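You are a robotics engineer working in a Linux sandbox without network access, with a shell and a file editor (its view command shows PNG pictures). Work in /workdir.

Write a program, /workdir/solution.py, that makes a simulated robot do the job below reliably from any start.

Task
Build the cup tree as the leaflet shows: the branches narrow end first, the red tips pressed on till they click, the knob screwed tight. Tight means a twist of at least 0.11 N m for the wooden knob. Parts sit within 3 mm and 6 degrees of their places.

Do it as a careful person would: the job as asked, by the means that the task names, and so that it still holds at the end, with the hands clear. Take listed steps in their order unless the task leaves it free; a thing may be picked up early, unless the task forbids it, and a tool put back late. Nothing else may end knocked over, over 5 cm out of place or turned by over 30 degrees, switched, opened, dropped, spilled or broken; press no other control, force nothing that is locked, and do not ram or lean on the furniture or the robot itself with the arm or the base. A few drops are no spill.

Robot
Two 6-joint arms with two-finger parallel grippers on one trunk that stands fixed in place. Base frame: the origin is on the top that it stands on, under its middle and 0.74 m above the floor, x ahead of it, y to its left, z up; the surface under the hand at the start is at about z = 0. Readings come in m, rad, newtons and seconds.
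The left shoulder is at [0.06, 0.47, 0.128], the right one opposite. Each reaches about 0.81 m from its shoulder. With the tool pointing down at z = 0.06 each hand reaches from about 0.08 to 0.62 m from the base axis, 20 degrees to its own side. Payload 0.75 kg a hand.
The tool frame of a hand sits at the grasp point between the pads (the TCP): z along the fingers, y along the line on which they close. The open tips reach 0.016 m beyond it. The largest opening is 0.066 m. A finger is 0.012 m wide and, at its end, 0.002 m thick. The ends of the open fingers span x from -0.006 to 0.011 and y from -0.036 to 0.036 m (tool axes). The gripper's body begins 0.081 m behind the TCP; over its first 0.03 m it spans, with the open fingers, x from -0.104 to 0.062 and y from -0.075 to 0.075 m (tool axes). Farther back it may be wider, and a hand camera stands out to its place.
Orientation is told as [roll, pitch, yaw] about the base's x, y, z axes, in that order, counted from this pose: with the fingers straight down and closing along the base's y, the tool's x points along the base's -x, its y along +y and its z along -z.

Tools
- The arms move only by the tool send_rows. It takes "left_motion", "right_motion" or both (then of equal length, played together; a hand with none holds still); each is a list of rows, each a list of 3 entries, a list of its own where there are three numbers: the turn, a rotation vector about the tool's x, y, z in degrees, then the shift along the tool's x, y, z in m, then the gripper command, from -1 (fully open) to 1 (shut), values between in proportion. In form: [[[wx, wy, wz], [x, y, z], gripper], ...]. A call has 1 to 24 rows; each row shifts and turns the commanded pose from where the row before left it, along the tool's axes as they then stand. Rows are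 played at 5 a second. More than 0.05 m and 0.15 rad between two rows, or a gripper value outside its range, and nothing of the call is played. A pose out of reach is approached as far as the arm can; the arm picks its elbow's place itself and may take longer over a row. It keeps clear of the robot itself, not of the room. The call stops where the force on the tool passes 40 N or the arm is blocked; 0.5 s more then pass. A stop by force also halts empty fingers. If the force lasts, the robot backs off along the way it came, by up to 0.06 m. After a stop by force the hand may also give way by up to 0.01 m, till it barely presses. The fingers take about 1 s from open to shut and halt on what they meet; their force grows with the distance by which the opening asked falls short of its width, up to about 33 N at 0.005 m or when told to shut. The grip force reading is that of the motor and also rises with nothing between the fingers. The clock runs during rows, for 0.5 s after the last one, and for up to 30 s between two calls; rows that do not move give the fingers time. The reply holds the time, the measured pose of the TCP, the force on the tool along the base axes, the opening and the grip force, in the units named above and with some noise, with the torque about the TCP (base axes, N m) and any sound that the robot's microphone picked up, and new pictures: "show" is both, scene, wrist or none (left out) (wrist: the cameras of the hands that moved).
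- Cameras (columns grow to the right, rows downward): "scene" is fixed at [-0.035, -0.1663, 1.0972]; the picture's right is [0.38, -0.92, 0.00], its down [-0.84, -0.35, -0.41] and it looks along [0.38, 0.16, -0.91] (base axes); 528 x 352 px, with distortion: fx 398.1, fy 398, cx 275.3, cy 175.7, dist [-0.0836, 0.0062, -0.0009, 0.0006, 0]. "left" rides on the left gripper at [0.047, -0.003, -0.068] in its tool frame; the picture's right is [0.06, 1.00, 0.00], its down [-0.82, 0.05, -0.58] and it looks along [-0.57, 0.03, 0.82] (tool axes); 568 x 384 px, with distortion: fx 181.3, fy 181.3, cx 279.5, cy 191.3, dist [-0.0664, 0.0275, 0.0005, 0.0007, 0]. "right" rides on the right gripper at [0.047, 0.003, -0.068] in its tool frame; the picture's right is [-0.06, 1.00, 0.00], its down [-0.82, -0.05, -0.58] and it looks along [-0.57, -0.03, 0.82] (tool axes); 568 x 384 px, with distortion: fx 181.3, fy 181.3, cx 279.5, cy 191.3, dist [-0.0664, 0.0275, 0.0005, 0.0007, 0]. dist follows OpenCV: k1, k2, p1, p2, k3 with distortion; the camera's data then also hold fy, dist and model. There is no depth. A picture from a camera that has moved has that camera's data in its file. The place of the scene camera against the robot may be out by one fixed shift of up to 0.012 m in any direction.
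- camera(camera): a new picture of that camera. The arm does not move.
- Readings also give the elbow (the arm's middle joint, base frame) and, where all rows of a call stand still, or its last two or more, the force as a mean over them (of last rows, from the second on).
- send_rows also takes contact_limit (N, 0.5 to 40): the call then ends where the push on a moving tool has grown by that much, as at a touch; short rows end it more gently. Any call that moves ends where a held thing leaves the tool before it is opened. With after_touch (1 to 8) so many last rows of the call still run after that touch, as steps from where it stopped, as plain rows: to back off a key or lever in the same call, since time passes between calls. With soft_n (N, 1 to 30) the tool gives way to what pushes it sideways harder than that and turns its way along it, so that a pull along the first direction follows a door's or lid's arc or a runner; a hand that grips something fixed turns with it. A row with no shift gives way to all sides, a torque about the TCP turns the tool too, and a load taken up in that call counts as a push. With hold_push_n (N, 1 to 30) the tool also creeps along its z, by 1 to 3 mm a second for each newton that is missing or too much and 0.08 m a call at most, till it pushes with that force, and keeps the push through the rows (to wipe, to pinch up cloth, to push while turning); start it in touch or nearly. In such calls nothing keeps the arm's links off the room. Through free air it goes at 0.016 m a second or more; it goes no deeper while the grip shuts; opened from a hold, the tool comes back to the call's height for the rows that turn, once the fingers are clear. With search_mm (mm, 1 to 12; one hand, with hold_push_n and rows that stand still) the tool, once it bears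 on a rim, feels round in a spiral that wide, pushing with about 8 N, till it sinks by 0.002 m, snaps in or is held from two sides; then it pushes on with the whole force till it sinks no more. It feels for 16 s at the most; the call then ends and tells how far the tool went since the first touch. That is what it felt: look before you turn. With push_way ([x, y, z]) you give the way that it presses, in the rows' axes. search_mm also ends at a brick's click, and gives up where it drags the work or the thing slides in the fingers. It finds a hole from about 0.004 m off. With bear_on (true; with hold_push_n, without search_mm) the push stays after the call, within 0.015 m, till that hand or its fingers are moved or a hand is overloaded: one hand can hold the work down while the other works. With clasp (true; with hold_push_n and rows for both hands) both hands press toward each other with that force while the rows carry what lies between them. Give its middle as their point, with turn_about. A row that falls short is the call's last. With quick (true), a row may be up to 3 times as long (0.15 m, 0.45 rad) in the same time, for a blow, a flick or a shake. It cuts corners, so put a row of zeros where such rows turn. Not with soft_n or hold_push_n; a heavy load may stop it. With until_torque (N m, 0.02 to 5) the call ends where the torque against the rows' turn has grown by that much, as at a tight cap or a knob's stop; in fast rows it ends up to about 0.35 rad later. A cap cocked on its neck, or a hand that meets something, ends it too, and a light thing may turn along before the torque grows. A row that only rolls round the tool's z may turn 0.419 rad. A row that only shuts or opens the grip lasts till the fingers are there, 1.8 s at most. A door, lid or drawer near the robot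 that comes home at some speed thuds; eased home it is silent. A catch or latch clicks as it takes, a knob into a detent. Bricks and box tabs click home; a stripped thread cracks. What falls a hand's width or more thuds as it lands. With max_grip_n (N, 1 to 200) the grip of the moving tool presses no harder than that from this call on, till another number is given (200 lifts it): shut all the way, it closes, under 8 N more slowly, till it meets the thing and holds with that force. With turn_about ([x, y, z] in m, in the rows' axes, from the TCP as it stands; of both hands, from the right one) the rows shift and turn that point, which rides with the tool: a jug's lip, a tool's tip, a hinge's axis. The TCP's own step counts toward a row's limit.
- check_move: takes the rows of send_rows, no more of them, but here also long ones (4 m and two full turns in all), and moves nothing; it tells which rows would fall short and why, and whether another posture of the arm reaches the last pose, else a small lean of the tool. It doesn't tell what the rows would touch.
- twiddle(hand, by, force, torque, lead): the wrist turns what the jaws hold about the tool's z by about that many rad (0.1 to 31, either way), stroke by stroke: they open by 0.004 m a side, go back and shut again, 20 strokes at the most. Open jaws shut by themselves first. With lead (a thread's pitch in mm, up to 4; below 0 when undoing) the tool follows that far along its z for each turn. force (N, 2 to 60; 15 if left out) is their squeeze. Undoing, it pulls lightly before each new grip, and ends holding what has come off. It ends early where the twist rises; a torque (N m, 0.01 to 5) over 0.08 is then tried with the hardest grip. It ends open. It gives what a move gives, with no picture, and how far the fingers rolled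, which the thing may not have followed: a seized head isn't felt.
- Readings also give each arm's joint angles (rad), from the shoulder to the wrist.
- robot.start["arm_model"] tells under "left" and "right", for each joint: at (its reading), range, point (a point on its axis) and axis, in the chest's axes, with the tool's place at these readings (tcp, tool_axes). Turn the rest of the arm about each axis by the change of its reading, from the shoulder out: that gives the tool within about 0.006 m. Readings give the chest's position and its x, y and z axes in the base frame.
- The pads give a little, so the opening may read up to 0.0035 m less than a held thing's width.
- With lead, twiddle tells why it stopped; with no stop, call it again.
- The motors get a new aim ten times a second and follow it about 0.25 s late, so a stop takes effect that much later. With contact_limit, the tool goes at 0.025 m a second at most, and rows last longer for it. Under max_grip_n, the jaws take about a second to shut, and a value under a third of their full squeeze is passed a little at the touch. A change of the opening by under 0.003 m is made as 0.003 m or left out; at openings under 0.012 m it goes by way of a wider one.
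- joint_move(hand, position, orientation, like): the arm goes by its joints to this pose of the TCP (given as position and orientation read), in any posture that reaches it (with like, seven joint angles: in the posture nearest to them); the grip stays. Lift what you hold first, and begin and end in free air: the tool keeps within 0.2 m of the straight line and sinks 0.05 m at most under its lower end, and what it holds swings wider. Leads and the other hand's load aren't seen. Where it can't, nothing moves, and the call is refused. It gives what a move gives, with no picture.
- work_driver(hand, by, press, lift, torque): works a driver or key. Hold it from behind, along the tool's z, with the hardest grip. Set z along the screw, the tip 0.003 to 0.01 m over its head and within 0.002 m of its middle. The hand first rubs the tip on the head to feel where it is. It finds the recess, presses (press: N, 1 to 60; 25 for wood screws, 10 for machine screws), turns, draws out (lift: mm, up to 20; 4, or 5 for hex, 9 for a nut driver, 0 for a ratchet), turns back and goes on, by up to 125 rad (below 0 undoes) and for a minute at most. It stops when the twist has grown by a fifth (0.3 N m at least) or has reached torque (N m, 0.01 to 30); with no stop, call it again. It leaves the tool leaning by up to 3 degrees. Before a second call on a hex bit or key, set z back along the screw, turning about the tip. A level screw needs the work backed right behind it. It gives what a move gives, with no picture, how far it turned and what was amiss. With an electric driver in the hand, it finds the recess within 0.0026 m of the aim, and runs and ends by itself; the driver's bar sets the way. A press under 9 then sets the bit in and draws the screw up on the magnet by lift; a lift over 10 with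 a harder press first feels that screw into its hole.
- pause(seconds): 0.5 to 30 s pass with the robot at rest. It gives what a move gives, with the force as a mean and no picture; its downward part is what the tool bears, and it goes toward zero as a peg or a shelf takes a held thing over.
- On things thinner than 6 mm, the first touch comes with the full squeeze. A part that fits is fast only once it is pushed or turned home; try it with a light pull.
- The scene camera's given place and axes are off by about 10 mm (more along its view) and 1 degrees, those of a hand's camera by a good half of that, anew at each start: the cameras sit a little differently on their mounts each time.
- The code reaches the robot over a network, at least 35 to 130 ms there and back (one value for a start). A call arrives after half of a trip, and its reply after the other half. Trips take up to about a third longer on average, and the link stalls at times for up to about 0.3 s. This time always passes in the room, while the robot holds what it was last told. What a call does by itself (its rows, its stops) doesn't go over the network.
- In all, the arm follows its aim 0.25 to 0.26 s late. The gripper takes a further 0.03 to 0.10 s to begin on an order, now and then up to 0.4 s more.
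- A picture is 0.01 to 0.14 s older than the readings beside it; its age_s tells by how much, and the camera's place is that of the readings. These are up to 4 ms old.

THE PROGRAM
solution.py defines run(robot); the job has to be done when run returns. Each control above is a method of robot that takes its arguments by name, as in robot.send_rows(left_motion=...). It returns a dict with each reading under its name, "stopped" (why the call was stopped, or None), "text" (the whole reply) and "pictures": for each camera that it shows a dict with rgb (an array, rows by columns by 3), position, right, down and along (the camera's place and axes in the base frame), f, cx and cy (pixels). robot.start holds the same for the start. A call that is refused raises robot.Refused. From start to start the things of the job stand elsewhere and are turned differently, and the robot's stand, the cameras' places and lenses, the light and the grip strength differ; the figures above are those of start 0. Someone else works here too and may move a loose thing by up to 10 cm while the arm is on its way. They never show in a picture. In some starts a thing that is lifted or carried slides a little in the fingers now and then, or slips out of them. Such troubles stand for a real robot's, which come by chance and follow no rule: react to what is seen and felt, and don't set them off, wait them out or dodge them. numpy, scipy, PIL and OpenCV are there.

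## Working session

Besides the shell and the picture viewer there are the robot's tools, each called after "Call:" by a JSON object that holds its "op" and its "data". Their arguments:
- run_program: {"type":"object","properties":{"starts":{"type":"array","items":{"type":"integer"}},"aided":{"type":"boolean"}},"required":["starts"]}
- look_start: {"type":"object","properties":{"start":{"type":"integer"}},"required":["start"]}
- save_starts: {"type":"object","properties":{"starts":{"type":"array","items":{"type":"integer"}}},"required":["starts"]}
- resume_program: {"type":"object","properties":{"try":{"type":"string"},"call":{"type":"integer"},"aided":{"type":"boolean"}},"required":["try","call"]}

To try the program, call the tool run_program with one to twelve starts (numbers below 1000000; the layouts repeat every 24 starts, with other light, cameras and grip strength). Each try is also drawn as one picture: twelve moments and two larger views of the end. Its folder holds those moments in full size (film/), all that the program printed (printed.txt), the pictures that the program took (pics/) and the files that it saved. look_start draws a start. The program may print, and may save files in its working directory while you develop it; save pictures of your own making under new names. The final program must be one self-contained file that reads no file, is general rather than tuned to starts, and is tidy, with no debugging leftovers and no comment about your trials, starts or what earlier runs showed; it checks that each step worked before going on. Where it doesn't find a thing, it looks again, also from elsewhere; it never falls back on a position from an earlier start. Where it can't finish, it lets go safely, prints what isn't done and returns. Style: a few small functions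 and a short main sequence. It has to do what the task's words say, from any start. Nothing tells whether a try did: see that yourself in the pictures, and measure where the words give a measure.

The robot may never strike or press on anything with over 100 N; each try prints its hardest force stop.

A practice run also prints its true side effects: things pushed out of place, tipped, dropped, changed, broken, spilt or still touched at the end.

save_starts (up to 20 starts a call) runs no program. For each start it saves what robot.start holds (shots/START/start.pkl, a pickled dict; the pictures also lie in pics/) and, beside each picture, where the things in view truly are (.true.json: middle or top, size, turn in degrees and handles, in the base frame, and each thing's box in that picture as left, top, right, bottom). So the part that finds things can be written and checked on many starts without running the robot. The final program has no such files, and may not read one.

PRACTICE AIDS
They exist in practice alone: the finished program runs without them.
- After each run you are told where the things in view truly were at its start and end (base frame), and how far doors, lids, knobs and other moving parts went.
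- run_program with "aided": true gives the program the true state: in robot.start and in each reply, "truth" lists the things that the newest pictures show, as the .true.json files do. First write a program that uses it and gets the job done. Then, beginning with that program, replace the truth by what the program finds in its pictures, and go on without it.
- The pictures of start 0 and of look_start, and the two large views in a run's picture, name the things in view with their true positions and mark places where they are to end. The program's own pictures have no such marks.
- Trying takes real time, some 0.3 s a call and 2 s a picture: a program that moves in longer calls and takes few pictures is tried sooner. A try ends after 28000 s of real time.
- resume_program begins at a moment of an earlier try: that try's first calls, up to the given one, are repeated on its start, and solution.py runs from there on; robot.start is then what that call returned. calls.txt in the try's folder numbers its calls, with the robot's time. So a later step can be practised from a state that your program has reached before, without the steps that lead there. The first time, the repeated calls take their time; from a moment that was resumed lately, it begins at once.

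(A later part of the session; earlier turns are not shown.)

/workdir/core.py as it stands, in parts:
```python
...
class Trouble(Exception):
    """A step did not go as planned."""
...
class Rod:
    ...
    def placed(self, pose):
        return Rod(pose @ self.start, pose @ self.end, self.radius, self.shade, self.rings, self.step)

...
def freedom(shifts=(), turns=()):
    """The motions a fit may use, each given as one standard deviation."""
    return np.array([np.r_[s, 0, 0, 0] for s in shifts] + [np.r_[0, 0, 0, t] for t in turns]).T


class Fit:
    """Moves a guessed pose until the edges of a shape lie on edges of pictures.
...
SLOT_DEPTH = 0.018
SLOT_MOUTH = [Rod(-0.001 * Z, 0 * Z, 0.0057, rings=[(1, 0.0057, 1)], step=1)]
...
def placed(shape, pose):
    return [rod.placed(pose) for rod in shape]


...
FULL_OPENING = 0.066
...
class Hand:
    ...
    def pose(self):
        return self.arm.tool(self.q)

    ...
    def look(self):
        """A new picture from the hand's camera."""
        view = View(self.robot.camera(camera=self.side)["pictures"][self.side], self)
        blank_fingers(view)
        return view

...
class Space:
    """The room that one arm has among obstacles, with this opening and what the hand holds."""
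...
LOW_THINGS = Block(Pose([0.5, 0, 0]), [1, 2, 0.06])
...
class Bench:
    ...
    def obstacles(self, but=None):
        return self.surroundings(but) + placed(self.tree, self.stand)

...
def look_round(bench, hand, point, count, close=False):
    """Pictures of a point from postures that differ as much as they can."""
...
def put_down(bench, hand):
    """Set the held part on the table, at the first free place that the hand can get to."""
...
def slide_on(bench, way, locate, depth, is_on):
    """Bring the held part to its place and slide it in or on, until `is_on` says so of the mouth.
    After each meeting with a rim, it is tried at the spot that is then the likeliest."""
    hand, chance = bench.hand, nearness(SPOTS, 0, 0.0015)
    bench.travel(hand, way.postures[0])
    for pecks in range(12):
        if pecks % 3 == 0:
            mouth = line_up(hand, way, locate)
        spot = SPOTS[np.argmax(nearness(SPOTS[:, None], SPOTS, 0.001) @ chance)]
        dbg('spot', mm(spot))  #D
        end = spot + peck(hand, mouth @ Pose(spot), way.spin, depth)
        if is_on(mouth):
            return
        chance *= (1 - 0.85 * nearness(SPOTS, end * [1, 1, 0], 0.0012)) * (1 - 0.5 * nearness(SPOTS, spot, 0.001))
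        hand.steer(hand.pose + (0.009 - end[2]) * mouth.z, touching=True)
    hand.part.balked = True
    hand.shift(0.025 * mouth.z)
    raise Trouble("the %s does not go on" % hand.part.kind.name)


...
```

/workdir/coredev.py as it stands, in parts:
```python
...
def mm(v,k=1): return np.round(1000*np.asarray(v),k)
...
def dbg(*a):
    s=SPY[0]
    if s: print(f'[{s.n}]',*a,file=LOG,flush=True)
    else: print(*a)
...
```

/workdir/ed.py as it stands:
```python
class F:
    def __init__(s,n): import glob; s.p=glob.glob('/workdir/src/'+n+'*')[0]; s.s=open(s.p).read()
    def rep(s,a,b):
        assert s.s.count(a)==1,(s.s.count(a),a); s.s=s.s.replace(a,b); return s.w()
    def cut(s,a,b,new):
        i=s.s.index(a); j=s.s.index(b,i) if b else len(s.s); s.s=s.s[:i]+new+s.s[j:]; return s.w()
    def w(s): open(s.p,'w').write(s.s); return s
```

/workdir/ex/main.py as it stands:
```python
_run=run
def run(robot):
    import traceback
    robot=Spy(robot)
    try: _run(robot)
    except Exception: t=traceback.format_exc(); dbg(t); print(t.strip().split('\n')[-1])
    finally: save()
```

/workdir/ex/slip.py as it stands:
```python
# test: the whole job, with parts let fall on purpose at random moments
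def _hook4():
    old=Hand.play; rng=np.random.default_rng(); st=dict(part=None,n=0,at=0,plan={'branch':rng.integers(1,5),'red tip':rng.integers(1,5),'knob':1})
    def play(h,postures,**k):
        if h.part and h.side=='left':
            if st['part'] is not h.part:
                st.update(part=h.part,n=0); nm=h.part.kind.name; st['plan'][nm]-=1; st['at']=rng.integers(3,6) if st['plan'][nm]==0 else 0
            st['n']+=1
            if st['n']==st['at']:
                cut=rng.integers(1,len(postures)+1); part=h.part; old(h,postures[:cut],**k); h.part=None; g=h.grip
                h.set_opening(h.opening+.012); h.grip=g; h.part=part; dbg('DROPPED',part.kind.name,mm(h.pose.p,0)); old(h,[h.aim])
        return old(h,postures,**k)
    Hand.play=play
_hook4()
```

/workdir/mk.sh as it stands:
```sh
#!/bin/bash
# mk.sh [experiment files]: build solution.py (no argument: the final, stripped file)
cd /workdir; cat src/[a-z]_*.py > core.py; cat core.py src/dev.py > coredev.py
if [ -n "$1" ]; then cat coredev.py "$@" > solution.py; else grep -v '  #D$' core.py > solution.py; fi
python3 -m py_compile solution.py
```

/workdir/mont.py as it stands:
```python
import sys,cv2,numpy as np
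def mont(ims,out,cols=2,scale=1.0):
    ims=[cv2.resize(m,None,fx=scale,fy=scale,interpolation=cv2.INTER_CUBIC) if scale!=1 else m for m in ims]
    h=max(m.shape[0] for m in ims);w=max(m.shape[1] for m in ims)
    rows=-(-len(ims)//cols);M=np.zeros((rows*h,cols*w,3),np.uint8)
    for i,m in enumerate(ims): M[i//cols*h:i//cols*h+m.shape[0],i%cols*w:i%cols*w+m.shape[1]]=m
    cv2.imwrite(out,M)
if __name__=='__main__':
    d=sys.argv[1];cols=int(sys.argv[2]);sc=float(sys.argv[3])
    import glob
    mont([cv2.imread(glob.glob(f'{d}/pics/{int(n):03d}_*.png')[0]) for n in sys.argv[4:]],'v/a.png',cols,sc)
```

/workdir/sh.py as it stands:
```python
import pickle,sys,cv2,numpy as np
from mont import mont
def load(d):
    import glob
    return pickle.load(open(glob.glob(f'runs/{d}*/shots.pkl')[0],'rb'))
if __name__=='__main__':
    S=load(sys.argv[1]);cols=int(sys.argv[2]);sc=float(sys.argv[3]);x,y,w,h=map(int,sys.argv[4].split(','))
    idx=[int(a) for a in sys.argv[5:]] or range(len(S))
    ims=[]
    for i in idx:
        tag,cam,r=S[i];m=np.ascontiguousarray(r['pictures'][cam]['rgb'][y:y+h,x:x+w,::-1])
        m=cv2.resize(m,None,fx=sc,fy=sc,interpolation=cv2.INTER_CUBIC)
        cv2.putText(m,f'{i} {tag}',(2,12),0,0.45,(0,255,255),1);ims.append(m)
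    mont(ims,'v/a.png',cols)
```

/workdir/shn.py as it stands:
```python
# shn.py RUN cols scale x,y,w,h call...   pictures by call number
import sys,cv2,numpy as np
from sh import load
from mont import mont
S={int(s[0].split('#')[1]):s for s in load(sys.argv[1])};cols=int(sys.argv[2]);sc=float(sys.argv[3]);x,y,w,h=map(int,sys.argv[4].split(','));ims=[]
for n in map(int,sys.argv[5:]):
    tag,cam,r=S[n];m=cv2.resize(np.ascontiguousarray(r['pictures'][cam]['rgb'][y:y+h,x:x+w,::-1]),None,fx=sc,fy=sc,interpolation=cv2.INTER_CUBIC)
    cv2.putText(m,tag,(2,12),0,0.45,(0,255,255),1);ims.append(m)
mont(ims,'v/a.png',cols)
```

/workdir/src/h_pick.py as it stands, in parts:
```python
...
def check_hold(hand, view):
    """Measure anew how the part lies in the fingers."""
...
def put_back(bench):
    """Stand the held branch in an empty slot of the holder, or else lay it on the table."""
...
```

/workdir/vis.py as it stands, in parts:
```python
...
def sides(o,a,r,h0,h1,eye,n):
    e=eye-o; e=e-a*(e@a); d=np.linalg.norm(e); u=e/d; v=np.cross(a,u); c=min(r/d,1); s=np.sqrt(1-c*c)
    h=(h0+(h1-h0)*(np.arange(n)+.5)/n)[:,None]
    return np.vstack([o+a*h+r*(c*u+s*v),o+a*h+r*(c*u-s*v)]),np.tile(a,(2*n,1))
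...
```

```bash
cd /workdir && cat src/e_hand.py && for d in runs/055_*; do echo $d; grep "Trouble\|DROPPED" $d/dbg.txt | cut -c1-110 | uniq -c -f3 | head -12; done
```

```text
# ------------------------------------------------------------------ the hand

FULL_OPENING = 0.066
ARM_ERRORS = np.repeat([0.006, 0.035, 0.002, 0.006], 3)
ARM_NOISE = np.diag(np.repeat([0.0005, 0.003], 3) ** 2)
JOINT_STIFFNESS = np.array([200, 200, 200, 40, 20, 20])
SHAKE, SWINGS = np.array([1, 1, -1, 1, 1, -1]), np.repeat([1.25, -1.15, 1, -0.8], 2)


def picture_pose(picture):
    axes = np.c_[picture["right"], picture["down"], picture["along"]]
    return Pose(picture["position"], Rotation.from_matrix(axes).as_matrix())


def straight(start, goal, step=0.02):
    """Poses on the straight way from start to goal, both included."""
    shift, angle = start.gap(goal)
    n = max(1, int(np.ceil(max(shift / step, angle / 0.1))))
    return [start.towards(goal, k / n) for k in range(n + 1)]


class Hand:
    """One arm with its gripper and camera. `aim` is the posture it was last told, `q` the one it reads.
    A joint rests `sag` short of its aim, give or take the `band` within which its friction holds it."""

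    def __init__(self, robot, side):
        self.robot, self.side = robot, side
        self.motors, self.arm = Linkage(side), Linkage(side)
        self.part, self.heard, self.calibrated = None, [], False
        self.read(robot.start)
        self.forget_aim()
        self.camera = self.pose.inv @ picture_pose(robot.start["pictures"][side])
        self.grip = float(1 - 2 * min(self.opening / FULL_OPENING, 1))

    @property
    def pose(self):
        return self.arm.tool(self.q)

    @property
    def aimed(self):
        return self.arm.tool(self.aim)

    @property
    def band(self):
        reach = norm((self.arm.links(self.q)[1] - self.arm.shoulder)[:2])
        return np.array([2.3, 4 + 24 * reach, 8.3, 3, 3.3, 3.8]) / 1000

    def read(self, reply):
        self.reply = reply
        self.q = np.delete(reply[self.side + "_joint angles"], 2)
        self.force = np.array(reply[self.side + "_force"])
        self.opening = reply[self.side + "_grip_width"]
        self.heard += re.findall(r"\w+", str(reply.get("heard") or ""))
        return reply

    def forget_aim(self):
        self.aim, self.sag = self.q.copy(), np.zeros(6)

    def halt(self):
        """Make the pose that the arm reads the commanded one, as a stop does by itself."""
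        self.forget_aim()
        if not self.reply["stopped"]:
            here = {name: self.reply[self.side + "_" + name] for name in ("position", "orientation")}
            with contextlib.suppress(self.robot.Refused):
                self.read(self.robot.joint_move(hand=self.side, like=self.reply[self.side + "_joint angles"], **here))
            self.forget_aim()

    def learn_sag(self, moved, steps):
        """Update `sag` from how far the joints have moved in free air and the steps that they were told."""
        lag, band, side = self.aim - self.q, self.band, np.sign(moved)
        for step in steps:
            side = np.clip(side + step / band, -1, 1)
        trust = np.interp(abs(moved), [0.0015, 0.003, 0.03], [0, 0.5, 1])
        self.sag = np.clip(self.sag + trust * (lag - band * side - self.sag), lag - band, lag + band)

    def play(self, postures, touching=False, **options):
        """Send one row for each posture. False if the arm stopped or fell short."""
        for first in range(0, len(postures), 24):
            aims, before = [self.aim, *postures[first:first + 24]], self.q
            poses = [self.motors.tool(q) for q in aims]
            steps = [a.inv @ b for a, b in zip(poses, poses[1:])]
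            rows = [[np.degrees(rotvec(step.R)).tolist(), step.p.tolist(), self.grip] for step in steps]
            reply = self.read(self.robot.send_rows(**{self.side + "_motion": rows}, **options))
            if self.part and self.opening < self.part.kind.width - 0.004:
                name, self.part = self.part.kind.name, None
                self.halt()
                raise Trouble("the %s slipped out of the fingers" % name)
            if reply["stopped"] or "out of reach" in reply["text"]:
                self.halt()
                return False
            self.aim = aims[-1]
            if not touching:
                self.learn_sag(self.q - before, np.diff(aims, axis=0))
        return True

    def follow(self, corners, **options):
        """Go through these postures, along straight lines in joint space."""
        postures = []
        for a, b in zip([self.aim] + list(corners), corners):
            for n in itertools.count(1):
                line = np.linspace(a, b, n + 1)
                poses = [self.motors.tool(q) for q in line]
                if (np.max([p.gap(q) for p, q in zip(poses, poses[1:])], 0) < [0.04, 0.135]).all():
                    break
            postures += list(line[1:])
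        return self.play(postures, **options)

    def slide(self, goal, step=0.02, **options):
        """Move the commanded pose straight to the goal."""
        postures = self.arm.through(straight(self.aimed, goal, step))
        if self.arm.ease(postures) < -0.06:
            raise Trouble("the %s hand cannot go that way" % self.side)
        return self.play(postures[1:], **options)

    def shift(self, by, step=0.02, **options):
        return self.slide(self.aimed + by, step, **options)

    def roll(self, to, step, **options):
        """Turn only the wrist's last joint."""
        count = int(np.ceil(abs(to - self.aim[5]) / step - 1e-6))
        return self.play([np.r_[self.aim[:5], q] for q in np.linspace(self.aim[5], to, count + 1)[1:]], **options)

    def posture_for(self, goal):
        posture = self.arm.joints(goal)
        if posture is None:
            raise Trouble("the %s hand cannot reach that far" % self.side)
        return posture

    def steer(self, goal, step=0.015, **options):
        """Move the measured pose straight to the goal, allowing for the joints' sag and friction."""
        wanted = self.posture_for(goal)
        way = np.where(abs(wanted - self.q) > 0.0011, np.sign(wanted - self.q), 0)
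        return self.slide(self.arm.tool(wanted + self.sag + self.band * way), step, **options)

    def loosely(self, postures, **options):
        """Play these postures with the joints shaken loose, so that the hand yields to what it touches."""
        shares = np.resize(SWINGS, len(postures)) * (np.arange(len(postures)) < len(postures) - 1)
        return self.follow(postures + self.sag + np.outer(shares, self.band * SHAKE), touching=True, **options)

    def nudge(self, goal, lead=0.0):
        """A small step in touch with something; the aim may lead it, to push."""
        return self.loosely(np.tile(self.posture_for(goal) + lead, (len(SWINGS) + 1, 1)))

    def give(self, point, force):
        """How far the aim has to lead the posture for this force at a point that rides with the tool."""
        return self.arm.torques(self.q, point, force) / JOINT_STIFFNESS

    def creep(self, goal, way, point):
        """Nudge along a way through the last bit of free air, learning where the loosened joints come to rest."""
        self.settle(goal + -0.006 * way, point, 0.0015, 3)
        for gap in (0.004, 0.002, 0, 0, 0, 0):
            self.nudge(goal + -gap * way)
            short = (goal @ point - self.pose @ point) @ way
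            target = goal + -(gap or short) * way
            if gap == 0 and norm(self.pose @ point - target @ point) < 0.0008:
                break
            self.sag = self.sag + 0.7 * (self.posture_for(target) - self.q)

    def feed(self, start, way, most, patience, gone=0.0):
        """Nudge on along a way from the start, until the hand has gone this far or trails its aim by more
        than `patience`. Returns how far it has gone."""
        asked = gone
        while gone < most and asked - gone < patience:
            asked += 0.003 if patience - (asked - gone) > 0.0045 else 0.002
            going = self.nudge(start + asked * way)
            gone = (self.pose @ PAD - start @ PAD) @ way
            dbg('  feed', mm(asked), mm(gone), mm((self.pose @ self.part.pose.p - start @ self.part.pose.p) @ (start.R @ self.part.pose.R)) if self.part else '', np.round(self.force @ start.R, 1))  #D
            if not going:
                break
        return gone

    def settle(self, goal, point=PAD, within=0.0008, tries=6):
        """Steer until a point that rides with the tool is where the goal puts it."""
        for _ in range(tries):
            if norm(self.pose @ point - goal @ point) < within and self.pose.gap(goal)[1] < 0.012:
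                break
            if not self.steer(goal):
                raise Trouble("the %s hand was stopped" % self.side)

    def set_opening(self, width, **options):
        self.grip = float(np.clip(1 - 2 * width / FULL_OPENING, -1, 1))
        self.play([self.aim], **options)

    def look(self):
        """A new picture from the hand's camera."""
        view = View(self.robot.camera(camera=self.side)["pictures"][self.side], self)
        blank_fingers(view)
        return view

    def look_past(self):
        """A new picture, with the held part left out."""
        view = self.look()
        for *middle, radius in self.part.spheres if self.part else ():
            size = 1.5 * view.focus[0] * radius / norm(self.camera.inv @ middle)
            pixel = np.round(view.project(view.tool @ middle)).astype(int).tolist()
            cv2.circle(view.blind, pixel, int(size) + 3, 1, -1)
        return view

    def calibrate_camera(self, views):
        """Find the camera's true place on the hand from the fingers in its pictures."""
        sights = []
        for view in views:
            local = view.moved_to(self.camera)
            local.blind = 0 * view.blind
            sights.append((local, finger_shape(view.opening), ()))
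        free = freedom((self.camera.R * [0.0035, 0.0035, 0.007]).T, 0.006 * np.eye(3))
        fit = Fit(sights, Pose(), self.camera.p, free, search=(45, 18, 7))
        if fit.match > 0.55:
            self.camera = fit.pose.inv @ self.camera

    def calibrate_arm(self, sightings, stand):
        """Fit the arm's errors to sightings of the stand: (posture, stand in the tool's frame, spread).
        Returns the stand's pose."""
        def errors(x):
            e = x[:12] * ARM_ERRORS
            self.arm.offsets, self.arm.bias = e[:6], Pose(e[6:9], turn(e[9:]))
            upright = Pose(stand.p + 0.03 * np.r_[x[12:14], 0], stand.R @ about(2, 0.2 * x[14]))
            rows = [x]
            for q, seen, spread in sightings:
                found = self.arm.tool(q) @ seen
                miss = np.r_[found @ STAND_MIDDLE - upright @ STAND_MIDDLE, rotvec(found.R @ upright.R.T)]
                rows.append(np.linalg.solve(np.linalg.cholesky(spread + ARM_NOISE), miss))
            return np.concatenate(rows), upright
        return errors(least_squares(lambda x: errors(x)[0], np.zeros(15), loss="soft_l1", f_scale=2).x)[1]
runs/055_start224
      1 [77] DROPPED branch [184.  61. 163.]
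      1 [79] Trouble: the branch slipped out of the fingers
     16 [267] Trouble: the holder is not where it was
runs/055_start232
      1 [77] DROPPED branch [210. 373. 161.]
      1 [79] Trouble: the branch slipped out of the fingers
     16 [295] Trouble: the holder is not where it was
runs/055_start235
      1 [34] DROPPED branch [300. 341. 216.]
      1 [36] Trouble: the branch slipped out of the fingers
      3 [200] Trouble: the holder is not where it was
      1 [412] DROPPED red tip [268.  83. 155.]
      1 [414] Trouble: the red tip slipped out of the fingers
      1 [744] DROPPED knob [246. 209. 253.]
runs/055_start238
      1 [169] DROPPED branch [395. 274. 162.]
      1 [171] Trouble: the branch slipped out of the fingers
     16 [228] Trouble: the holder is not where it was
runs/055_start240
      1 [168] DROPPED branch [255.  75. 167.]
      1 [170] Trouble: the branch slipped out of the fingers
      1 [392] DROPPED red tip [162. 128. 242.]
      1 [394] Trouble: the red tip slipped out of the fingers
      1 [813] DROPPED knob [362. 226. 176.]
      1 [815] Trouble: the knob slipped out of the fingers
runs/055_start246
      1 [175] DROPPED branch [407.  98. 306.]
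      1 [177] Trouble: the branch slipped out of the fingers
     16 [271] Trouble: the holder is not where it was
```

```bash
cd /workdir && python3 shn.py 055_start224 2 1.2 0,0,568,384 267 296 322 352 && cp v/a.png v/a1.png; grep -n "slot" runs/055_start235/dbg.txt runs/055_start240/dbg.txt runs/055_start238/dbg.txt | head -30; sed -n 100,135p runs/055_start224/dbg.txt | cut -c1-200
```

```text
runs/055_start235/dbg.txt:112:[200] slot 0.0 0 [0. 0. 0.]
runs/055_start235/dbg.txt:125:[227] slot 0.0 0 [0. 0. 0.]
runs/055_start235/dbg.txt:138:[253] slot 0.0 0 [0. 0. 0.]
runs/055_start235/dbg.txt:151:[282] slot 0.82 3 [-1.6  0.1  0. ]
runs/055_start235/dbg.txt:153:[286] slot 0.86 14 [-1.2  0.4  0. ]
runs/055_start240/dbg.txt:147:[313] slot 0.89 12 [2.2 3.9 0. ]
runs/055_start240/dbg.txt:149:[315] slot 0.88 26 [2.1 4.3 0. ]
runs/055_start238/dbg.txt:116:[228] slot 0.0 0 [0. 0. 0.]
runs/055_start238/dbg.txt:129:[259] slot 0.0 0 [0. 0. 0.]
runs/055_start238/dbg.txt:142:[289] slot 0.0 0 [0. 0. 0.]
runs/055_start238/dbg.txt:155:[319] slot 0.0 0 [0. 0. 0.]
runs/055_start238/dbg.txt:168:[350] slot 0.0 0 [0. 0. 0.]
runs/055_start238/dbg.txt:181:[378] slot 0.0 0 [0. 0. 0.]
runs/055_start238/dbg.txt:194:[406] slot 0.0 0 [0. 0. 0.]
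runs/055_start238/dbg.txt:207:[434] slot 0.0 0 [0. 0. 0.]
runs/055_start238/dbg.txt:220:[460] slot 0.0 0 [0. 0. 0.]
runs/055_start238/dbg.txt:233:[488] slot 0.0 0 [0. 0. 0.]
runs/055_start238/dbg.txt:246:[515] slot 0.0 0 [0. 0. 0.]
runs/055_start238/dbg.txt:259:[545] slot 0.0 0 [0. 0. 0.]
runs/055_start238/dbg.txt:272:[576] slot 0.0 0 [0. 0. 0.]
runs/055_start238/dbg.txt:285:[605] slot 0.0 0 [0. 0. 0.]
runs/055_start238/dbg.txt:298:[636] slot 0.0 0 [0. 0. 0.]
runs/055_start238/dbg.txt:301:[640] slot 0.0 0 [0. 0. 0.]
[191] expect [228.2 155.6   0. ] 126.3
[192] locate 0.6 [229.  156.1   0. ] 126.7
[192] handy {3: 2.44}
[201] inspect branch 4 [94. 86.]
[201] rests [184.8  46.8   6.3] 68.1 90.0
[201] bring left -120.0
[205] see branch 0.64 85 [ 2.2  6.7 -0. ]
[207] see branch 0.62 85 [-4.8 -7.2  1.4]
[216]   feed 2.0 -0.7  [-8.   5.4 -3.6]
[217]   feed 4.0 1.7  [-7.9  5.7 -8. ]
[218]   feed 6.0 1.5  [ 2.5 -1.6  0.5]
[218] reached [1.  0.2 2.5] spin 180.0 2.27
[219] grip 0.0112
[222] hold 0.59 0.61 0.62 1 [-40.4   1.2 -11.5] [ 3.4 -0.2 -2.7] -120.3
[222] put [397.5 191.    6.3] [0.5  0.87 0.  ] [ 0.25  0.44 -0.86]
[224] hold 0.56 0.53 0.62 2 [-39.8   1.1 -11.9] [-0.4 -0.3 12.5] -121.3
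[231]   feed 2.0 1.4 [-1.4  0.4  0.1] [-1.   2.6  0.7]
[232]   feed 4.0 3.3 [-3.3 -1.2  0.6] [ 0.  -3.2  2.5]
[233]   feed 6.0 5.8 [-6.  -0.8  0.7] [-1.7  2.5  0. ]
[234]   feed 8.0 6.0 [-6.  -0.2  1.2] [-0.1 -1.1  0.2]
[235]   feed 10.0 6.3 [-6.3  1.   1.2] [ 1.  -8.2  1. ]
[248] inspect branch 4 [ 90. 109.]
[248] rests [420.5 233.9   6.3] -121.2 90.0
[248] bring left 90.0
[252] see branch 0.64 74 [ 2.7 -0.7  1. ]
[254] see branch 0.64 63 [-2.5 -0.2  0.2]
[260]   feed 2.0 3.5  [-0.3 -2.   0.9]
[261]   feed 4.0 4.1  [-2.3  7.2  1.6]
[261] reached [-1.6 -0.3 -0.1] spin 0.0 2.31
[262] grip 0.0112
[265] hold 0.67 0.67 0.71 1 [80.9  0.2 13.1] [ 4.9 -0.   2.1] 89.6
[267] hold 0.73 0.73 0.72 2 [81.1  0.2 12.5] [ 0.  -0.  -0.8] 89.9
[267] slot 0.0 0 [0. 0. 0.]
[267] Trouble: the holder is not where it was
[294] locate 0.63 [229.7 156.1   0. ] 126.1
[294] tree [0.76, 0.67, 0.67, 0.18]
```

View /workdir/v/a1.png

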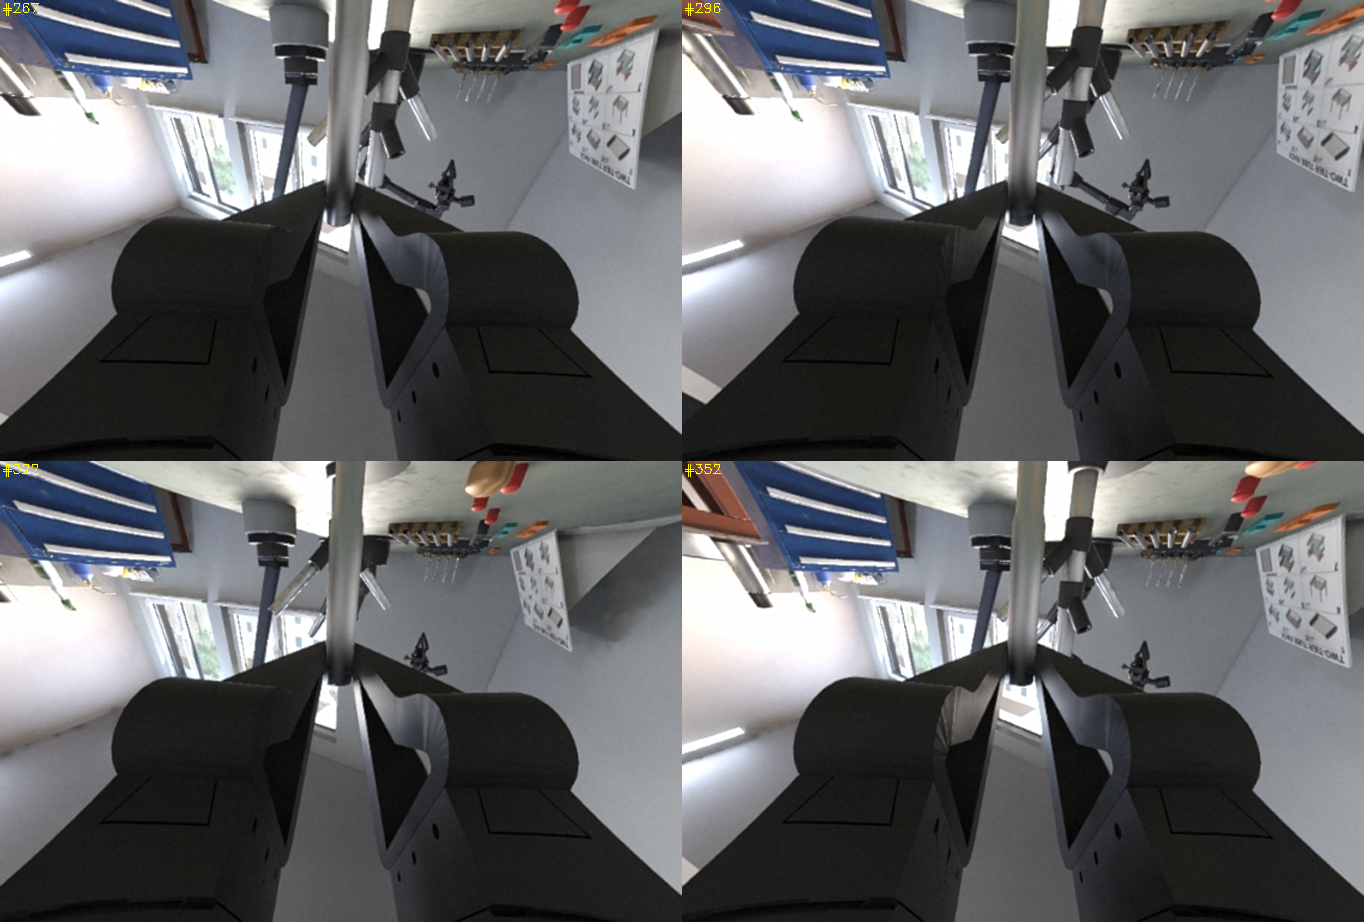

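```bash
cd /workdir && cp -r src src_bak10 && python3 - <<'E'
from ed import F
F('e_').rep('''    @property
    def band(self):''','''    @property
    def load(self):
        return self.part.spheres if self.part else ()

    @property
    def band(self):''').rep('for *middle, radius in self.part.spheres if self.part else ():','for *middle, radius in self.load:')
F('g_').rep('''        carried = hand.part.spheres if hand.part else ()
        space = Space(hand.arm, (obstacles or self.obstacles()) + [LOW_THINGS], hand.opening, carried)''','''        space = Space(hand.arm, (obstacles or self.obstacles()) + [LOW_THINGS], hand.opening, hand.load)''').rep('FULL_OPENING, hand.part.spheres if hand.part else ())','FULL_OPENING, hand.load)').rep('Space(hand.arm, bench.obstacles() + [LOW_THINGS], FULL_OPENING) if close','Space(hand.arm, bench.obstacles() + [LOW_THINGS], FULL_OPENING, hand.load) if close')
F('z_').rep('hand.opening, hand.part.spheres if hand.part else ())','hand.opening, hand.load)')
F('h_').cut('def see_slot(','def put_back(','''def fit_slot(sights, mouth):
    return Fit(sights, mouth, mouth.p, freedom([0.004 * X, 0.004 * Y]), (14, 5))


def find_slot(bench, mouth):
    """Look at an empty slot of the holder from several sides. Returns its mouth."""
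    fit = fit_slot([(view, SLOT_MOUTH, ()) for view in look_round(bench, bench.hand, mouth.p, 3, close=True)], mouth)
    dbg('find slot', round(fit.match, 2), fit.count, mm(fit.pose.p - mouth.p))  #D
    if fit.match < 0.45:
        raise Trouble("the holder is not where it was")
    return fit.pose


def see_slot(hand, mouth, sights):
    """Refine a slot's mouth by what a new picture and the earlier sights show of it."""
    view = hand.look()
    check_hold(hand, view)
    sights.append((view, SLOT_MOUTH, placed(hand.part.rods, hand.pose)))
    fit = fit_slot(sights, mouth)
    dbg('slot', round(fit.match, 2), fit.count, mm(fit.pose.p - mouth.p))  #D
    return fit.pose if fit.match > 0.5 else mouth


''').rep('''    slide_on(bench, way, lambda: see_slot(hand, mouth, sights), SLOT_DEPTH''','''    mouth = find_slot(bench, mouth)
    slide_on(bench, way, lambda: see_slot(hand, mouth, sights), SLOT_DEPTH''')
E
grep -n "spheres if" src/*.py; sed -n '/^def fit_slot/,/^def put_away/p' src/h_pick.py; ./mk.sh ex/slip.py ex/main.py
```

```text
src/e_hand.py:47:        return self.part.spheres if self.part else ()
def fit_slot(sights, mouth):
    return Fit(sights, mouth, mouth.p, freedom([0.004 * X, 0.004 * Y]), (14, 5))


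def find_slot(bench, mouth):
    """Look at an empty slot of the holder from several sides. Returns its mouth."""
    fit = fit_slot([(view, SLOT_MOUTH, ()) for view in look_round(bench, bench.hand, mouth.p, 3, close=True)], mouth)
    dbg('find slot', round(fit.match, 2), fit.count, mm(fit.pose.p - mouth.p))  #D
    if fit.match < 0.45:
        raise Trouble("the holder is not where it was")
    return fit.pose


def see_slot(hand, mouth, sights):
    """Refine a slot's mouth by what a new picture and the earlier sights show of it."""
    view = hand.look()
    check_hold(hand, view)
    sights.append((view, SLOT_MOUTH, placed(hand.part.rods, hand.pose)))
    fit = fit_slot(sights, mouth)
    dbg('slot', round(fit.match, 2), fit.count, mm(fit.pose.p - mouth.p))  #D
    return fit.pose if fit.match > 0.5 else mouth


def put_back(bench):
    """Stand the held branch in an empty slot of the holder, or else lay it on the table."""
    hand, sights = bench.hand, []
    slots = [bench.holder @ slot for slot in SLOTS] if bench.holder else []
    mouths = [slot + SLOT_DEPTH * Z for slot in slots if all(norm(part.pose.p - slot.p) > 0.02 for part in bench.loose)]
    space, offsets = Space(hand.arm, bench.obstacles(), BRANCH.width + 0.016), np.outer([0.04, 0, -SLOT_DEPTH], Z)
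    ways = [(best_way(space, mouth, hand.part.pose, offsets, ALL_ROUND), mouth) for mouth in mouths]
    ways = [(way, mouth) for way, mouth in ways if way]
    if not ways:
        return put_down(bench, hand)
    way, mouth = max(ways, key=lambda pair: pair[0].merit + 0.1 * bench.setbacks * RNG.normal())
    mouth = find_slot(bench, mouth)
    slide_on(bench, way, lambda: see_slot(hand, mouth, sights), SLOT_DEPTH, lambda mouth: sunk(hand, mouth) > ENGAGED)
    bench.loose.append(Part(BRANCH, mouth + -SLOT_DEPTH * Z))
    let_go(hand, 0.05 * Z)


def put_away(bench):
```

```bash
cd /workdir && python3 - <<'E'
from ed import F
F('c_').rep('since it last slid to about `guess`, and it has `balked` if it did not go on as it is held.','since it last slid to about `guess`, and `balks` counts the times that it did not go on or in as it is held.').rep('self.guess, self.views, self.balked = pose, [], False','self.guess, self.views, self.balks = pose, [], 0')
F('h_').rep('not hand.part.balked','not hand.part.balks').rep('''    if fit.match < 0.45:
        raise Trouble("the holder''','''    if fit.match < 0.45:
        bench.hand.part.balks += 1
        raise Trouble("the holder''').rep('''    if not ways:
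        return put_down(bench, hand)''','''    if not ways or hand.part.balks > 2:
        return put_down(bench, hand)''')
E
sed -i 's/hand.part.balked = True/hand.part.balks += 1/' src/i_build.py; grep -n "balk" src/*.py; ./mk.sh ex/slip.py ex/main.py; awk 'length>120 && !/#D$/' core.py
```

```text
src/c_parts.py:67:    since it last slid to about `guess`, and `balks` counts the times that it did not go on or in as it is held."""
src/c_parts.py:71:        self.guess, self.views, self.balks = pose, [], 0
src/h_pick.py:223:        bench.hand.part.balks += 1
src/h_pick.py:246:    if not ways or hand.part.balks > 2:
src/h_pick.py:300:    if hand.part and hand.part.kind is kind and not hand.part.balks and hand.part.pose.z @ hold.z > 0.98:
src/i_build.py:212:    hand.part.balks += 1
src/i_build.py:248:            hand.part.balks += 1
```

Call:
{"op": "run_program", "data": {"starts": [224,232,235,238,240,246]}}

```text
start 224: the program ran to its end; ended at 1910 s after 974 calls; force stops 0; side effects: none; picture: runs/056_start224/film.png
truly, at the start (base frame, m): cup tree stand middle [0.217, 0.146, 0.106], turned 65.0 degrees; steel branch middle [0.169, 0.311, 0.051], turned -82.0 degrees; steel branch middle [0.214, 0.317, 0.051], turned -82.0 degrees; steel branch middle [0.26, 0.324, 0.051], turned -82.0 degrees; steel branch middle [0.305, 0.33, 0.051], turned -82.0 degrees; red tip cap middle [0.382, -0.12, 0.01], turned 6.0 degrees; red tip cap middle [0.354, -0.024, 0.01], turned -163.0 degrees; red tip cap middle [0.492, 0.144, 0.01], turned 111.0 degrees; red tip cap middle [0.377, 0.049, 0.01], turned -28.0 degrees; wooden knob middle [0.35, 0.12, 0.018], turned 83.0 degrees; white rack base middle [0.325, -0.55, 0.02], turned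 -90.0 degrees; wooden branch holder middle [0.237, 0.32, 0.012], turned 8.0 degrees; long bright tube middle [0.291, -0.28, 0.022], turned -90.0 degrees; long bright tube middle [0.322, -0.28, 0.022], turned -90.0 degrees; long bright tube middle [0.26, -0.28, 0.022], turned -90.0 degrees; long bright tube middle [0.229, -0.28, 0.022], turned -90.0 degrees
truly, at the end (base frame, m): cup tree stand middle [0.217, 0.149, 0.106], turned 125.0 degrees; steel branch middle [0.176, 0.12, 0.171], turned 130.0 degrees; steel branch middle [0.246, 0.108, 0.116], turned -128.0 degrees; steel branch middle [0.325, 0.464, 0.006], turned 89.0 degrees; steel branch middle [0.189, 0.19, 0.116], turned 64.0 degrees; red tip cap middle [0.382, -0.12, 0.01], turned 6.0 degrees; red tip cap middle [0.354, -0.024, 0.01], turned -163.0 degrees; red tip cap middle [0.492, 0.144, 0.01], turned 111.0 degrees; red tip cap middle [0.377, 0.049, 0.01], turned -28.0 degrees; wooden knob middle [0.35, 0.12, 0.018], turned 83.0 degrees; white rack base middle [0.325, -0.55, 0.02], turned -90.0 degrees; wooden branch holder middle [0.235, 0.326, 0.012], turned 6.0 degrees; long bright tube middle [0.291, -0.28, 0.022], turned -90.0 degrees; long bright tube middle [0.322, -0.28, 0.022], turned -90.0 degrees; long bright tube middle [0.26, -0.28, 0.022], turned -90.0 degrees; long bright tube middle [0.229, -0.28, 0.022], turned -90.0 degrees
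Trouble: the branch slipped out of the fingers
Trouble: the holder is not where it was
Trouble: the holder is not where it was
Trouble: the holder is not where it was
Trouble: the holder is not where it was
Trouble: the holder is not where it was
Trouble: the holder is not where it was
Trouble: the holder is not where it was
Trouble: the holder is not where it was
Trouble: the holder is not where it was
Trouble: the holder is not where it was
Trouble: the holder is not where it was
Trouble: the holder is not where it was
Trouble: the holder is not where it was
Trouble: the holder is not where it was
Trouble: the holder is not where it was
Not done: 1 of the branches not in, 4 of the red tips not pressed on, the knob not tight

start 232: the program ran to its end; ended at 1606 s after 887 calls; force stops 0; side effects: none; picture: runs/056_start232/film.png
truly, at the start (base frame, m): cup tree stand middle [0.222, 0.275, 0.106], turned -81.0 degrees; steel branch middle [0.261, 0.417, 0.051], turned -98.0 degrees; steel branch middle [0.306, 0.41, 0.051], turned -98.0 degrees; steel branch middle [0.352, 0.404, 0.051], turned -98.0 degrees; steel branch middle [0.397, 0.398, 0.051], turned -98.0 degrees; red tip cap middle [0.265, 0.076, 0.01], turned 37.0 degrees; red tip cap middle [0.268, 0.119, 0.01], turned 23.0 degrees; red tip cap middle [0.343, 0.185, 0.01], turned -40.0 degrees; red tip cap middle [0.461, 0.035, 0.01], turned -40.0 degrees; wooden knob middle [0.393, 0.153, 0.018], turned -85.0 degrees; wooden branch holder middle [0.329, 0.407, 0.012], turned -8.0 degrees; white rack base middle [0.325, -0.45, 0.02], turned -90.0 degrees; leaflet middle [0.602, 0.379, 0.133], turned -98.0 degrees; leaflet middle [0.629, -0.45, 0.133], turned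 -90.0 degrees; black side rail middle [0.38, -0.71, 0.017], turned 0.0 degrees; wooden tube cradle middle [0.26, -0.72, 0.011], turned -90.0 degrees
truly, at the end (base frame, m): cup tree stand middle [0.219, 0.284, 0.106], turned 9.0 degrees; steel branch middle [0.211, 0.333, 0.171], turned -11.0 degrees; steel branch middle [0.226, 0.234, 0.171], turned -157.0 degrees; steel branch middle [0.17, 0.276, 0.116], turned 99.0 degrees; steel branch middle [0.268, 0.292, 0.116], turned -79.0 degrees; red tip cap middle [0.231, 0.203, 0.2], turned 17.0 degrees; red tip cap middle [0.207, 0.364, 0.2], turned 26.0 degrees; red tip cap middle [0.139, 0.271, 0.145], turned 107.0 degrees; red tip cap middle [0.299, 0.297, 0.145], turned 45.0 degrees; wooden knob middle [0.219, 0.284, 0.218], turned 45.0 degrees; white rack base middle [0.325, -0.45, 0.02], turned -90.0 degrees; wooden branch holder middle [0.321, 0.408, 0.012], turned -8.0 degrees; leaflet middle [0.602, 0.379, 0.133], turned -98.0 degrees; leaflet middle [0.629, -0.45, 0.133], turned -90.0 degrees; black side rail middle [0.38, -0.71, 0.017], turned 0.0 degrees; wooden tube cradle middle [0.26, -0.72, 0.011], turned -90.0 degrees
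Trouble: the branch slipped out of the fingers
Trouble: the holder is not where it was
Trouble: the red tip slipped out of the fingers
Trouble: the knob slipped out of the fingers
The cup tree is built.

start 235: the program ran to its end; ended at 2417 s after 1240 calls; force stops 0; side effects: mt arm2 is still touched; picture: runs/056_start235/film.png
truly, at the start (base frame, m): cup tree stand middle [0.249, 0.205, 0.106], turned 86.0 degrees; steel branch middle [0.184, 0.346, 0.051], turned -72.0 degrees; steel branch middle [0.228, 0.36, 0.051], turned -72.0 degrees; steel branch middle [0.272, 0.374, 0.051], turned -72.0 degrees; steel branch middle [0.316, 0.388, 0.051], turned -72.0 degrees; red tip cap middle [0.451, 0.092, 0.01], turned 166.0 degrees; red tip cap middle [0.203, 0.1, 0.01], turned 170.0 degrees; red tip cap middle [0.384, 0.201, 0.01], turned -152.0 degrees; red tip cap middle [0.298, -0.071, 0.01], turned 9.0 degrees; wooden knob middle [0.369, 0.102, 0.018], turned 21.0 degrees; white rack base middle [0.325, -0.5, 0.02], turned -90.0 degrees; wooden branch holder middle [0.25, 0.367, 0.012], turned 18.0 degrees; long bright tube middle [0.291, -0.23, 0.022], turned -90.0 degrees; long bright tube middle [0.322, -0.23, 0.022], turned -90.0 degrees; long bright tube middle [0.26, -0.23, 0.022], turned -90.0 degrees; long bright tube middle [0.229, -0.23, 0.022], turned -90.0 degrees
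truly, at the end (base frame, m): cup tree stand middle [0.248, 0.204, 0.106], turned 86.0 degrees; steel branch middle [0.199, 0.207, 0.171], turned 86.0 degrees; steel branch middle [0.245, 0.154, 0.116], turned 175.0 degrees; steel branch middle [0.266, 0.472, 0.288], turned 105.0 degrees; steel branch middle [0.251, 0.254, 0.116], turned 18.0 degrees; red tip cap middle [0.451, 0.092, 0.01], turned 166.0 degrees; red tip cap middle [0.203, 0.1, 0.01], turned 170.0 degrees; red tip cap middle [0.384, 0.201, 0.01], turned -152.0 degrees; red tip cap middle [0.298, -0.071, 0.01], turned 9.0 degrees; wooden knob middle [0.369, 0.102, 0.018], turned 21.0 degrees; white rack base middle [0.325, -0.5, 0.02], turned -90.0 degrees; wooden branch holder middle [0.246, 0.369, 0.012], turned 18.0 degrees; long bright tube middle [0.291, -0.23, 0.022], turned -90.0 degrees; long bright tube middle [0.322, -0.23, 0.022], turned -90.0 degrees; long bright tube middle [0.26, -0.23, 0.022], turned -90.0 degrees; long bright tube middle [0.229, -0.23, 0.022], turned -90.0 degrees
Trouble: the branch slipped out of the fingers
Trouble: the holder is not where it was
Trouble: the holder is not where it was
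Trouble: the holder is not where it was
Trouble: the holder is not where it was
Trouble: the holder is not where it was
Trouble: the holder is not where it was
Trouble: the holder is not where it was
Trouble: the holder is not where it was
Trouble: the holder is not where it was
Trouble: the holder is not where it was
Trouble: the holder is not where it was
Trouble: the holder is not where it was
Trouble: no branch comes to stand within reach
Trouble: the holder is not where it was
Trouble: the holder is not where it was
Trouble: the holder is not where it was
Not done: 1 of the branches not in, 4 of the red tips not pressed on, the knob not tight

start 238: the program ran to its end; ended at 2156 s after 1224 calls; force stops 0; side effects: none; picture: runs/056_start238/film.png
truly, at the start (base frame, m): cup tree stand middle [0.331, 0.221, 0.106], turned -4.0 degrees; steel branch middle [0.201, 0.381, 0.051], turned -76.0 degrees; steel branch middle [0.245, 0.392, 0.051], turned -76.0 degrees; steel branch middle [0.29, 0.404, 0.051], turned -76.0 degrees; steel branch middle [0.335, 0.415, 0.051], turned -76.0 degrees; red tip cap middle [0.176, 0.013, 0.01], turned -33.0 degrees; red tip cap middle [0.216, 0.182, 0.01], turned -27.0 degrees; red tip cap middle [0.463, 0.257, 0.01], turned 35.0 degrees; red tip cap middle [0.408, 0.041, 0.01], turned 159.0 degrees; wooden knob middle [0.333, 0.084, 0.018], turned -150.0 degrees; wooden branch holder middle [0.268, 0.398, 0.012], turned 14.0 degrees; white rack base middle [0.325, -0.45, 0.02], turned -90.0 degrees; leaflet middle [0.594, 0.186, 0.133], turned -92.0 degrees; black side rail middle [0.38, -0.71, 0.017], turned 0.0 degrees; leaflet middle [0.629, -0.45, 0.133], turned -90.0 degrees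; wooden tube cradle middle [0.26, -0.72, 0.011], turned -90.0 degrees
truly, at the end (base frame, m): cup tree stand middle [0.213, 0.111, 0.106], turned 125.0 degrees; steel branch middle [0.184, 0.152, 0.116], turned -109.0 degrees; steel branch middle [0.254, 0.139, 0.171], turned -43.0 degrees; steel branch middle [0.172, 0.082, 0.171], turned 145.0 degrees; steel branch middle [0.241, 0.07, 0.116], turned -131.0 degrees; red tip cap middle [0.259, 0.044, 0.145], turned 1.0 degrees; red tip cap middle [0.28, 0.157, 0.2], turned 121.0 degrees; red tip cap middle [0.147, 0.064, 0.2], turned -73.0 degrees; red tip cap middle [0.166, 0.177, 0.145], turned -82.0 degrees; wooden knob middle [0.213, 0.111, 0.218], turned -49.0 degrees; white rack base middle [0.325, -0.45, 0.02], turned -90.0 degrees; wooden branch holder middle [0.264, 0.399, 0.012], turned 14.0 degrees; black side rail middle [0.38, -0.71, 0.017], turned 0.0 degrees; leaflet middle [0.629, -0.45, 0.133], turned -90.0 degrees; wooden tube cradle middle [0.26, -0.72, 0.011], turned -90.0 degrees; long bright tube middle [0.291, -0.18, 0.022], turned -90.0 degrees
Trouble: the branch slipped out of the fingers
Trouble: the holder is not where it was
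Trouble: the holder is not where it was
Trouble: the red tip slipped out of the fingers
The cup tree is built.

start 240: the program ran to its end; ended at 1746 s after 997 calls; force stops 0; side effects: mt arm3 is still touched; picture: runs/056_start240/film.png
truly, at the start (base frame, m): cup tree stand middle [0.225, 0.172, 0.106], turned 104.0 degrees; steel branch middle [0.273, 0.353, 0.051], turned -75.0 degrees; steel branch middle [0.317, 0.364, 0.051], turned -75.0 degrees; steel branch middle [0.362, 0.376, 0.051], turned -75.0 degrees; steel branch middle [0.406, 0.387, 0.051], turned -75.0 degrees; red tip cap middle [0.368, 0.09, 0.01], turned -108.0 degrees; red tip cap middle [0.308, 0.031, 0.01], turned 145.0 degrees; red tip cap middle [0.056, 0.196, 0.01], turned -175.0 degrees; red tip cap middle [0.048, 0.132, 0.01], turned -134.0 degrees; wooden knob middle [0.386, 0.262, 0.018], turned 137.0 degrees; wooden branch holder middle [0.34, 0.37, 0.012], turned 15.0 degrees; white rack base middle [0.275, -0.5, 0.02], turned -90.0 degrees; leaflet middle [0.579, -0.5, 0.133], turned -90.0 degrees; leaflet middle [0.584, 0.253, 0.133], turned -90.0 degrees; long bright tube middle [0.272, -0.23, 0.022], turned -90.0 degrees; teal locking strip middle [0.382, -0.265, 0.007], turned 0.0 degrees
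truly, at the end (base frame, m): cup tree stand middle [0.182, 0.256, 0.106], turned -174.0 degrees; steel branch middle [0.187, 0.206, 0.171], turned -146.0 degrees; steel branch middle [0.177, 0.305, 0.171], turned 36.0 degrees; steel branch middle [0.232, 0.261, 0.116], turned -61.0 degrees; steel branch middle [0.27, 0.472, 0.283], turned -66.0 degrees; red tip cap middle [0.368, 0.09, 0.01], turned -108.0 degrees; red tip cap middle [0.308, 0.031, 0.01], turned 145.0 degrees; red tip cap middle [0.056, 0.196, 0.01], turned -175.0 degrees; red tip cap middle [0.048, 0.132, 0.01], turned -134.0 degrees; wooden knob middle [0.386, 0.262, 0.018], turned 137.0 degrees; white rack base middle [0.275, -0.5, 0.02], turned -90.0 degrees; wooden branch holder middle [0.336, 0.37, 0.012], turned 14.0 degrees; leaflet middle [0.579, -0.5, 0.133], turned -90.0 degrees; long bright tube middle [0.272, -0.23, 0.022], turned -90.0 degrees; teal locking strip middle [0.382, -0.265, 0.007], turned 0.0 degrees; black side rail middle [0.33, -0.24, 0.017], turned 0.0 degrees
Trouble: the stand is not where it was
Trouble: the branch slipped out of the fingers
Trouble: the holder is not where it was
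Trouble: the holder is not where it was
Trouble: the holder is not where it was
Trouble: the holder is not where it was
Trouble: the holder is not where it was
Trouble: the holder is not where it was
Trouble: the holder is not where it was
Trouble: the holder is not where it was
Trouble: the holder is not where it was
Trouble: the holder is not where it was
Trouble: the holder is not where it was
Trouble: the holder is not where it was
Trouble: the holder is not where it was
Trouble: the holder is not where it was
Trouble: the holder is not where it was
Not done: 1 of the branches not in, 4 of the red tips not pressed on, the knob not tight

start 246: the program ran to its end; ended at 2006 s after 1088 calls; force stops 0; side effects: none; picture: runs/056_start246/film.png
truly, at the start (base frame, m): cup tree stand middle [0.289, 0.037, 0.106], turned -94.0 degrees; steel branch middle [0.267, 0.289, 0.051], turned -91.0 degrees; steel branch middle [0.313, 0.289, 0.051], turned -91.0 degrees; steel branch middle [0.359, 0.288, 0.051], turned -91.0 degrees; steel branch middle [0.405, 0.287, 0.051], turned -91.0 degrees; red tip cap middle [0.347, 0.182, 0.01], turned 136.0 degrees; red tip cap middle [0.299, -0.104, 0.01], turned -26.0 degrees; red tip cap middle [0.398, 0.184, 0.01], turned -77.0 degrees; red tip cap middle [0.428, 0.08, 0.01], turned -123.0 degrees; wooden knob middle [0.476, -0.025, 0.018], turned 41.0 degrees; wooden branch holder middle [0.336, 0.288, 0.012], turned -1.0 degrees; leaflet middle [0.624, 0.248, 0.133], turned -86.0 degrees; long bright tube middle [0.291, -0.28, 0.022], turned -90.0 degrees; long bright tube middle [0.26, -0.28, 0.022], turned -90.0 degrees; long bright tube middle [0.322, -0.28, 0.022], turned -90.0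 degrees; long bright tube middle [0.229, -0.28, 0.022], turned -90.0 degrees
truly, at the end (base frame, m): cup tree stand middle [0.284, 0.049, 0.106], turned 130.0 degrees; steel branch middle [0.322, 0.08, 0.171], turned -23.0 degrees; steel branch middle [0.316, 0.011, 0.116], turned -120.0 degrees; steel branch middle [0.252, 0.088, 0.116], turned 70.0 degrees; steel branch middle [0.137, 0.191, 0.006], turned -31.0 degrees; red tip cap middle [0.347, 0.182, 0.01], turned 136.0 degrees; red tip cap middle [0.299, -0.104, 0.01], turned -26.0 degrees; red tip cap middle [0.398, 0.184, 0.01], turned -77.0 degrees; red tip cap middle [0.428, 0.08, 0.01], turned -123.0 degrees; wooden knob middle [0.476, -0.025, 0.018], turned 41.0 degrees; white rack base middle [0.325, -0.55, 0.02], turned -90.0 degrees; long bright tube middle [0.291, -0.28, 0.022], turned -90.0 degrees; long bright tube middle [0.322, -0.28, 0.022], turned -90.0 degrees; long bright tube middle [0.26, -0.28, 0.022], turned -90.0 degrees; wooden branch holder middle [0.327, 0.295, 0.012], turned -1.0 degrees; long bright tube middle [0.229, -0.28, 0.022], turned -90.0 degrees
Trouble: the branch slipped out of the fingers
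Trouble: the holder is not where it was
Trouble: the holder is not where it was
Trouble: the holder is not where it was
Trouble: the holder is not where it was
Trouble: the holder is not where it was
Trouble: the holder is not where it was
Trouble: the holder is not where it was
Trouble: the holder is not where it was
Trouble: the holder is not where it was
Trouble: the holder is not where it was
Trouble: the holder is not where it was
Trouble: the holder is not where it was
Trouble: the holder is not where it was
Trouble: the holder is not where it was
Trouble: the holder is not where it was
Not done: 1 of the branches not in, 4 of the red tips not pressed on, the knob not tight
```

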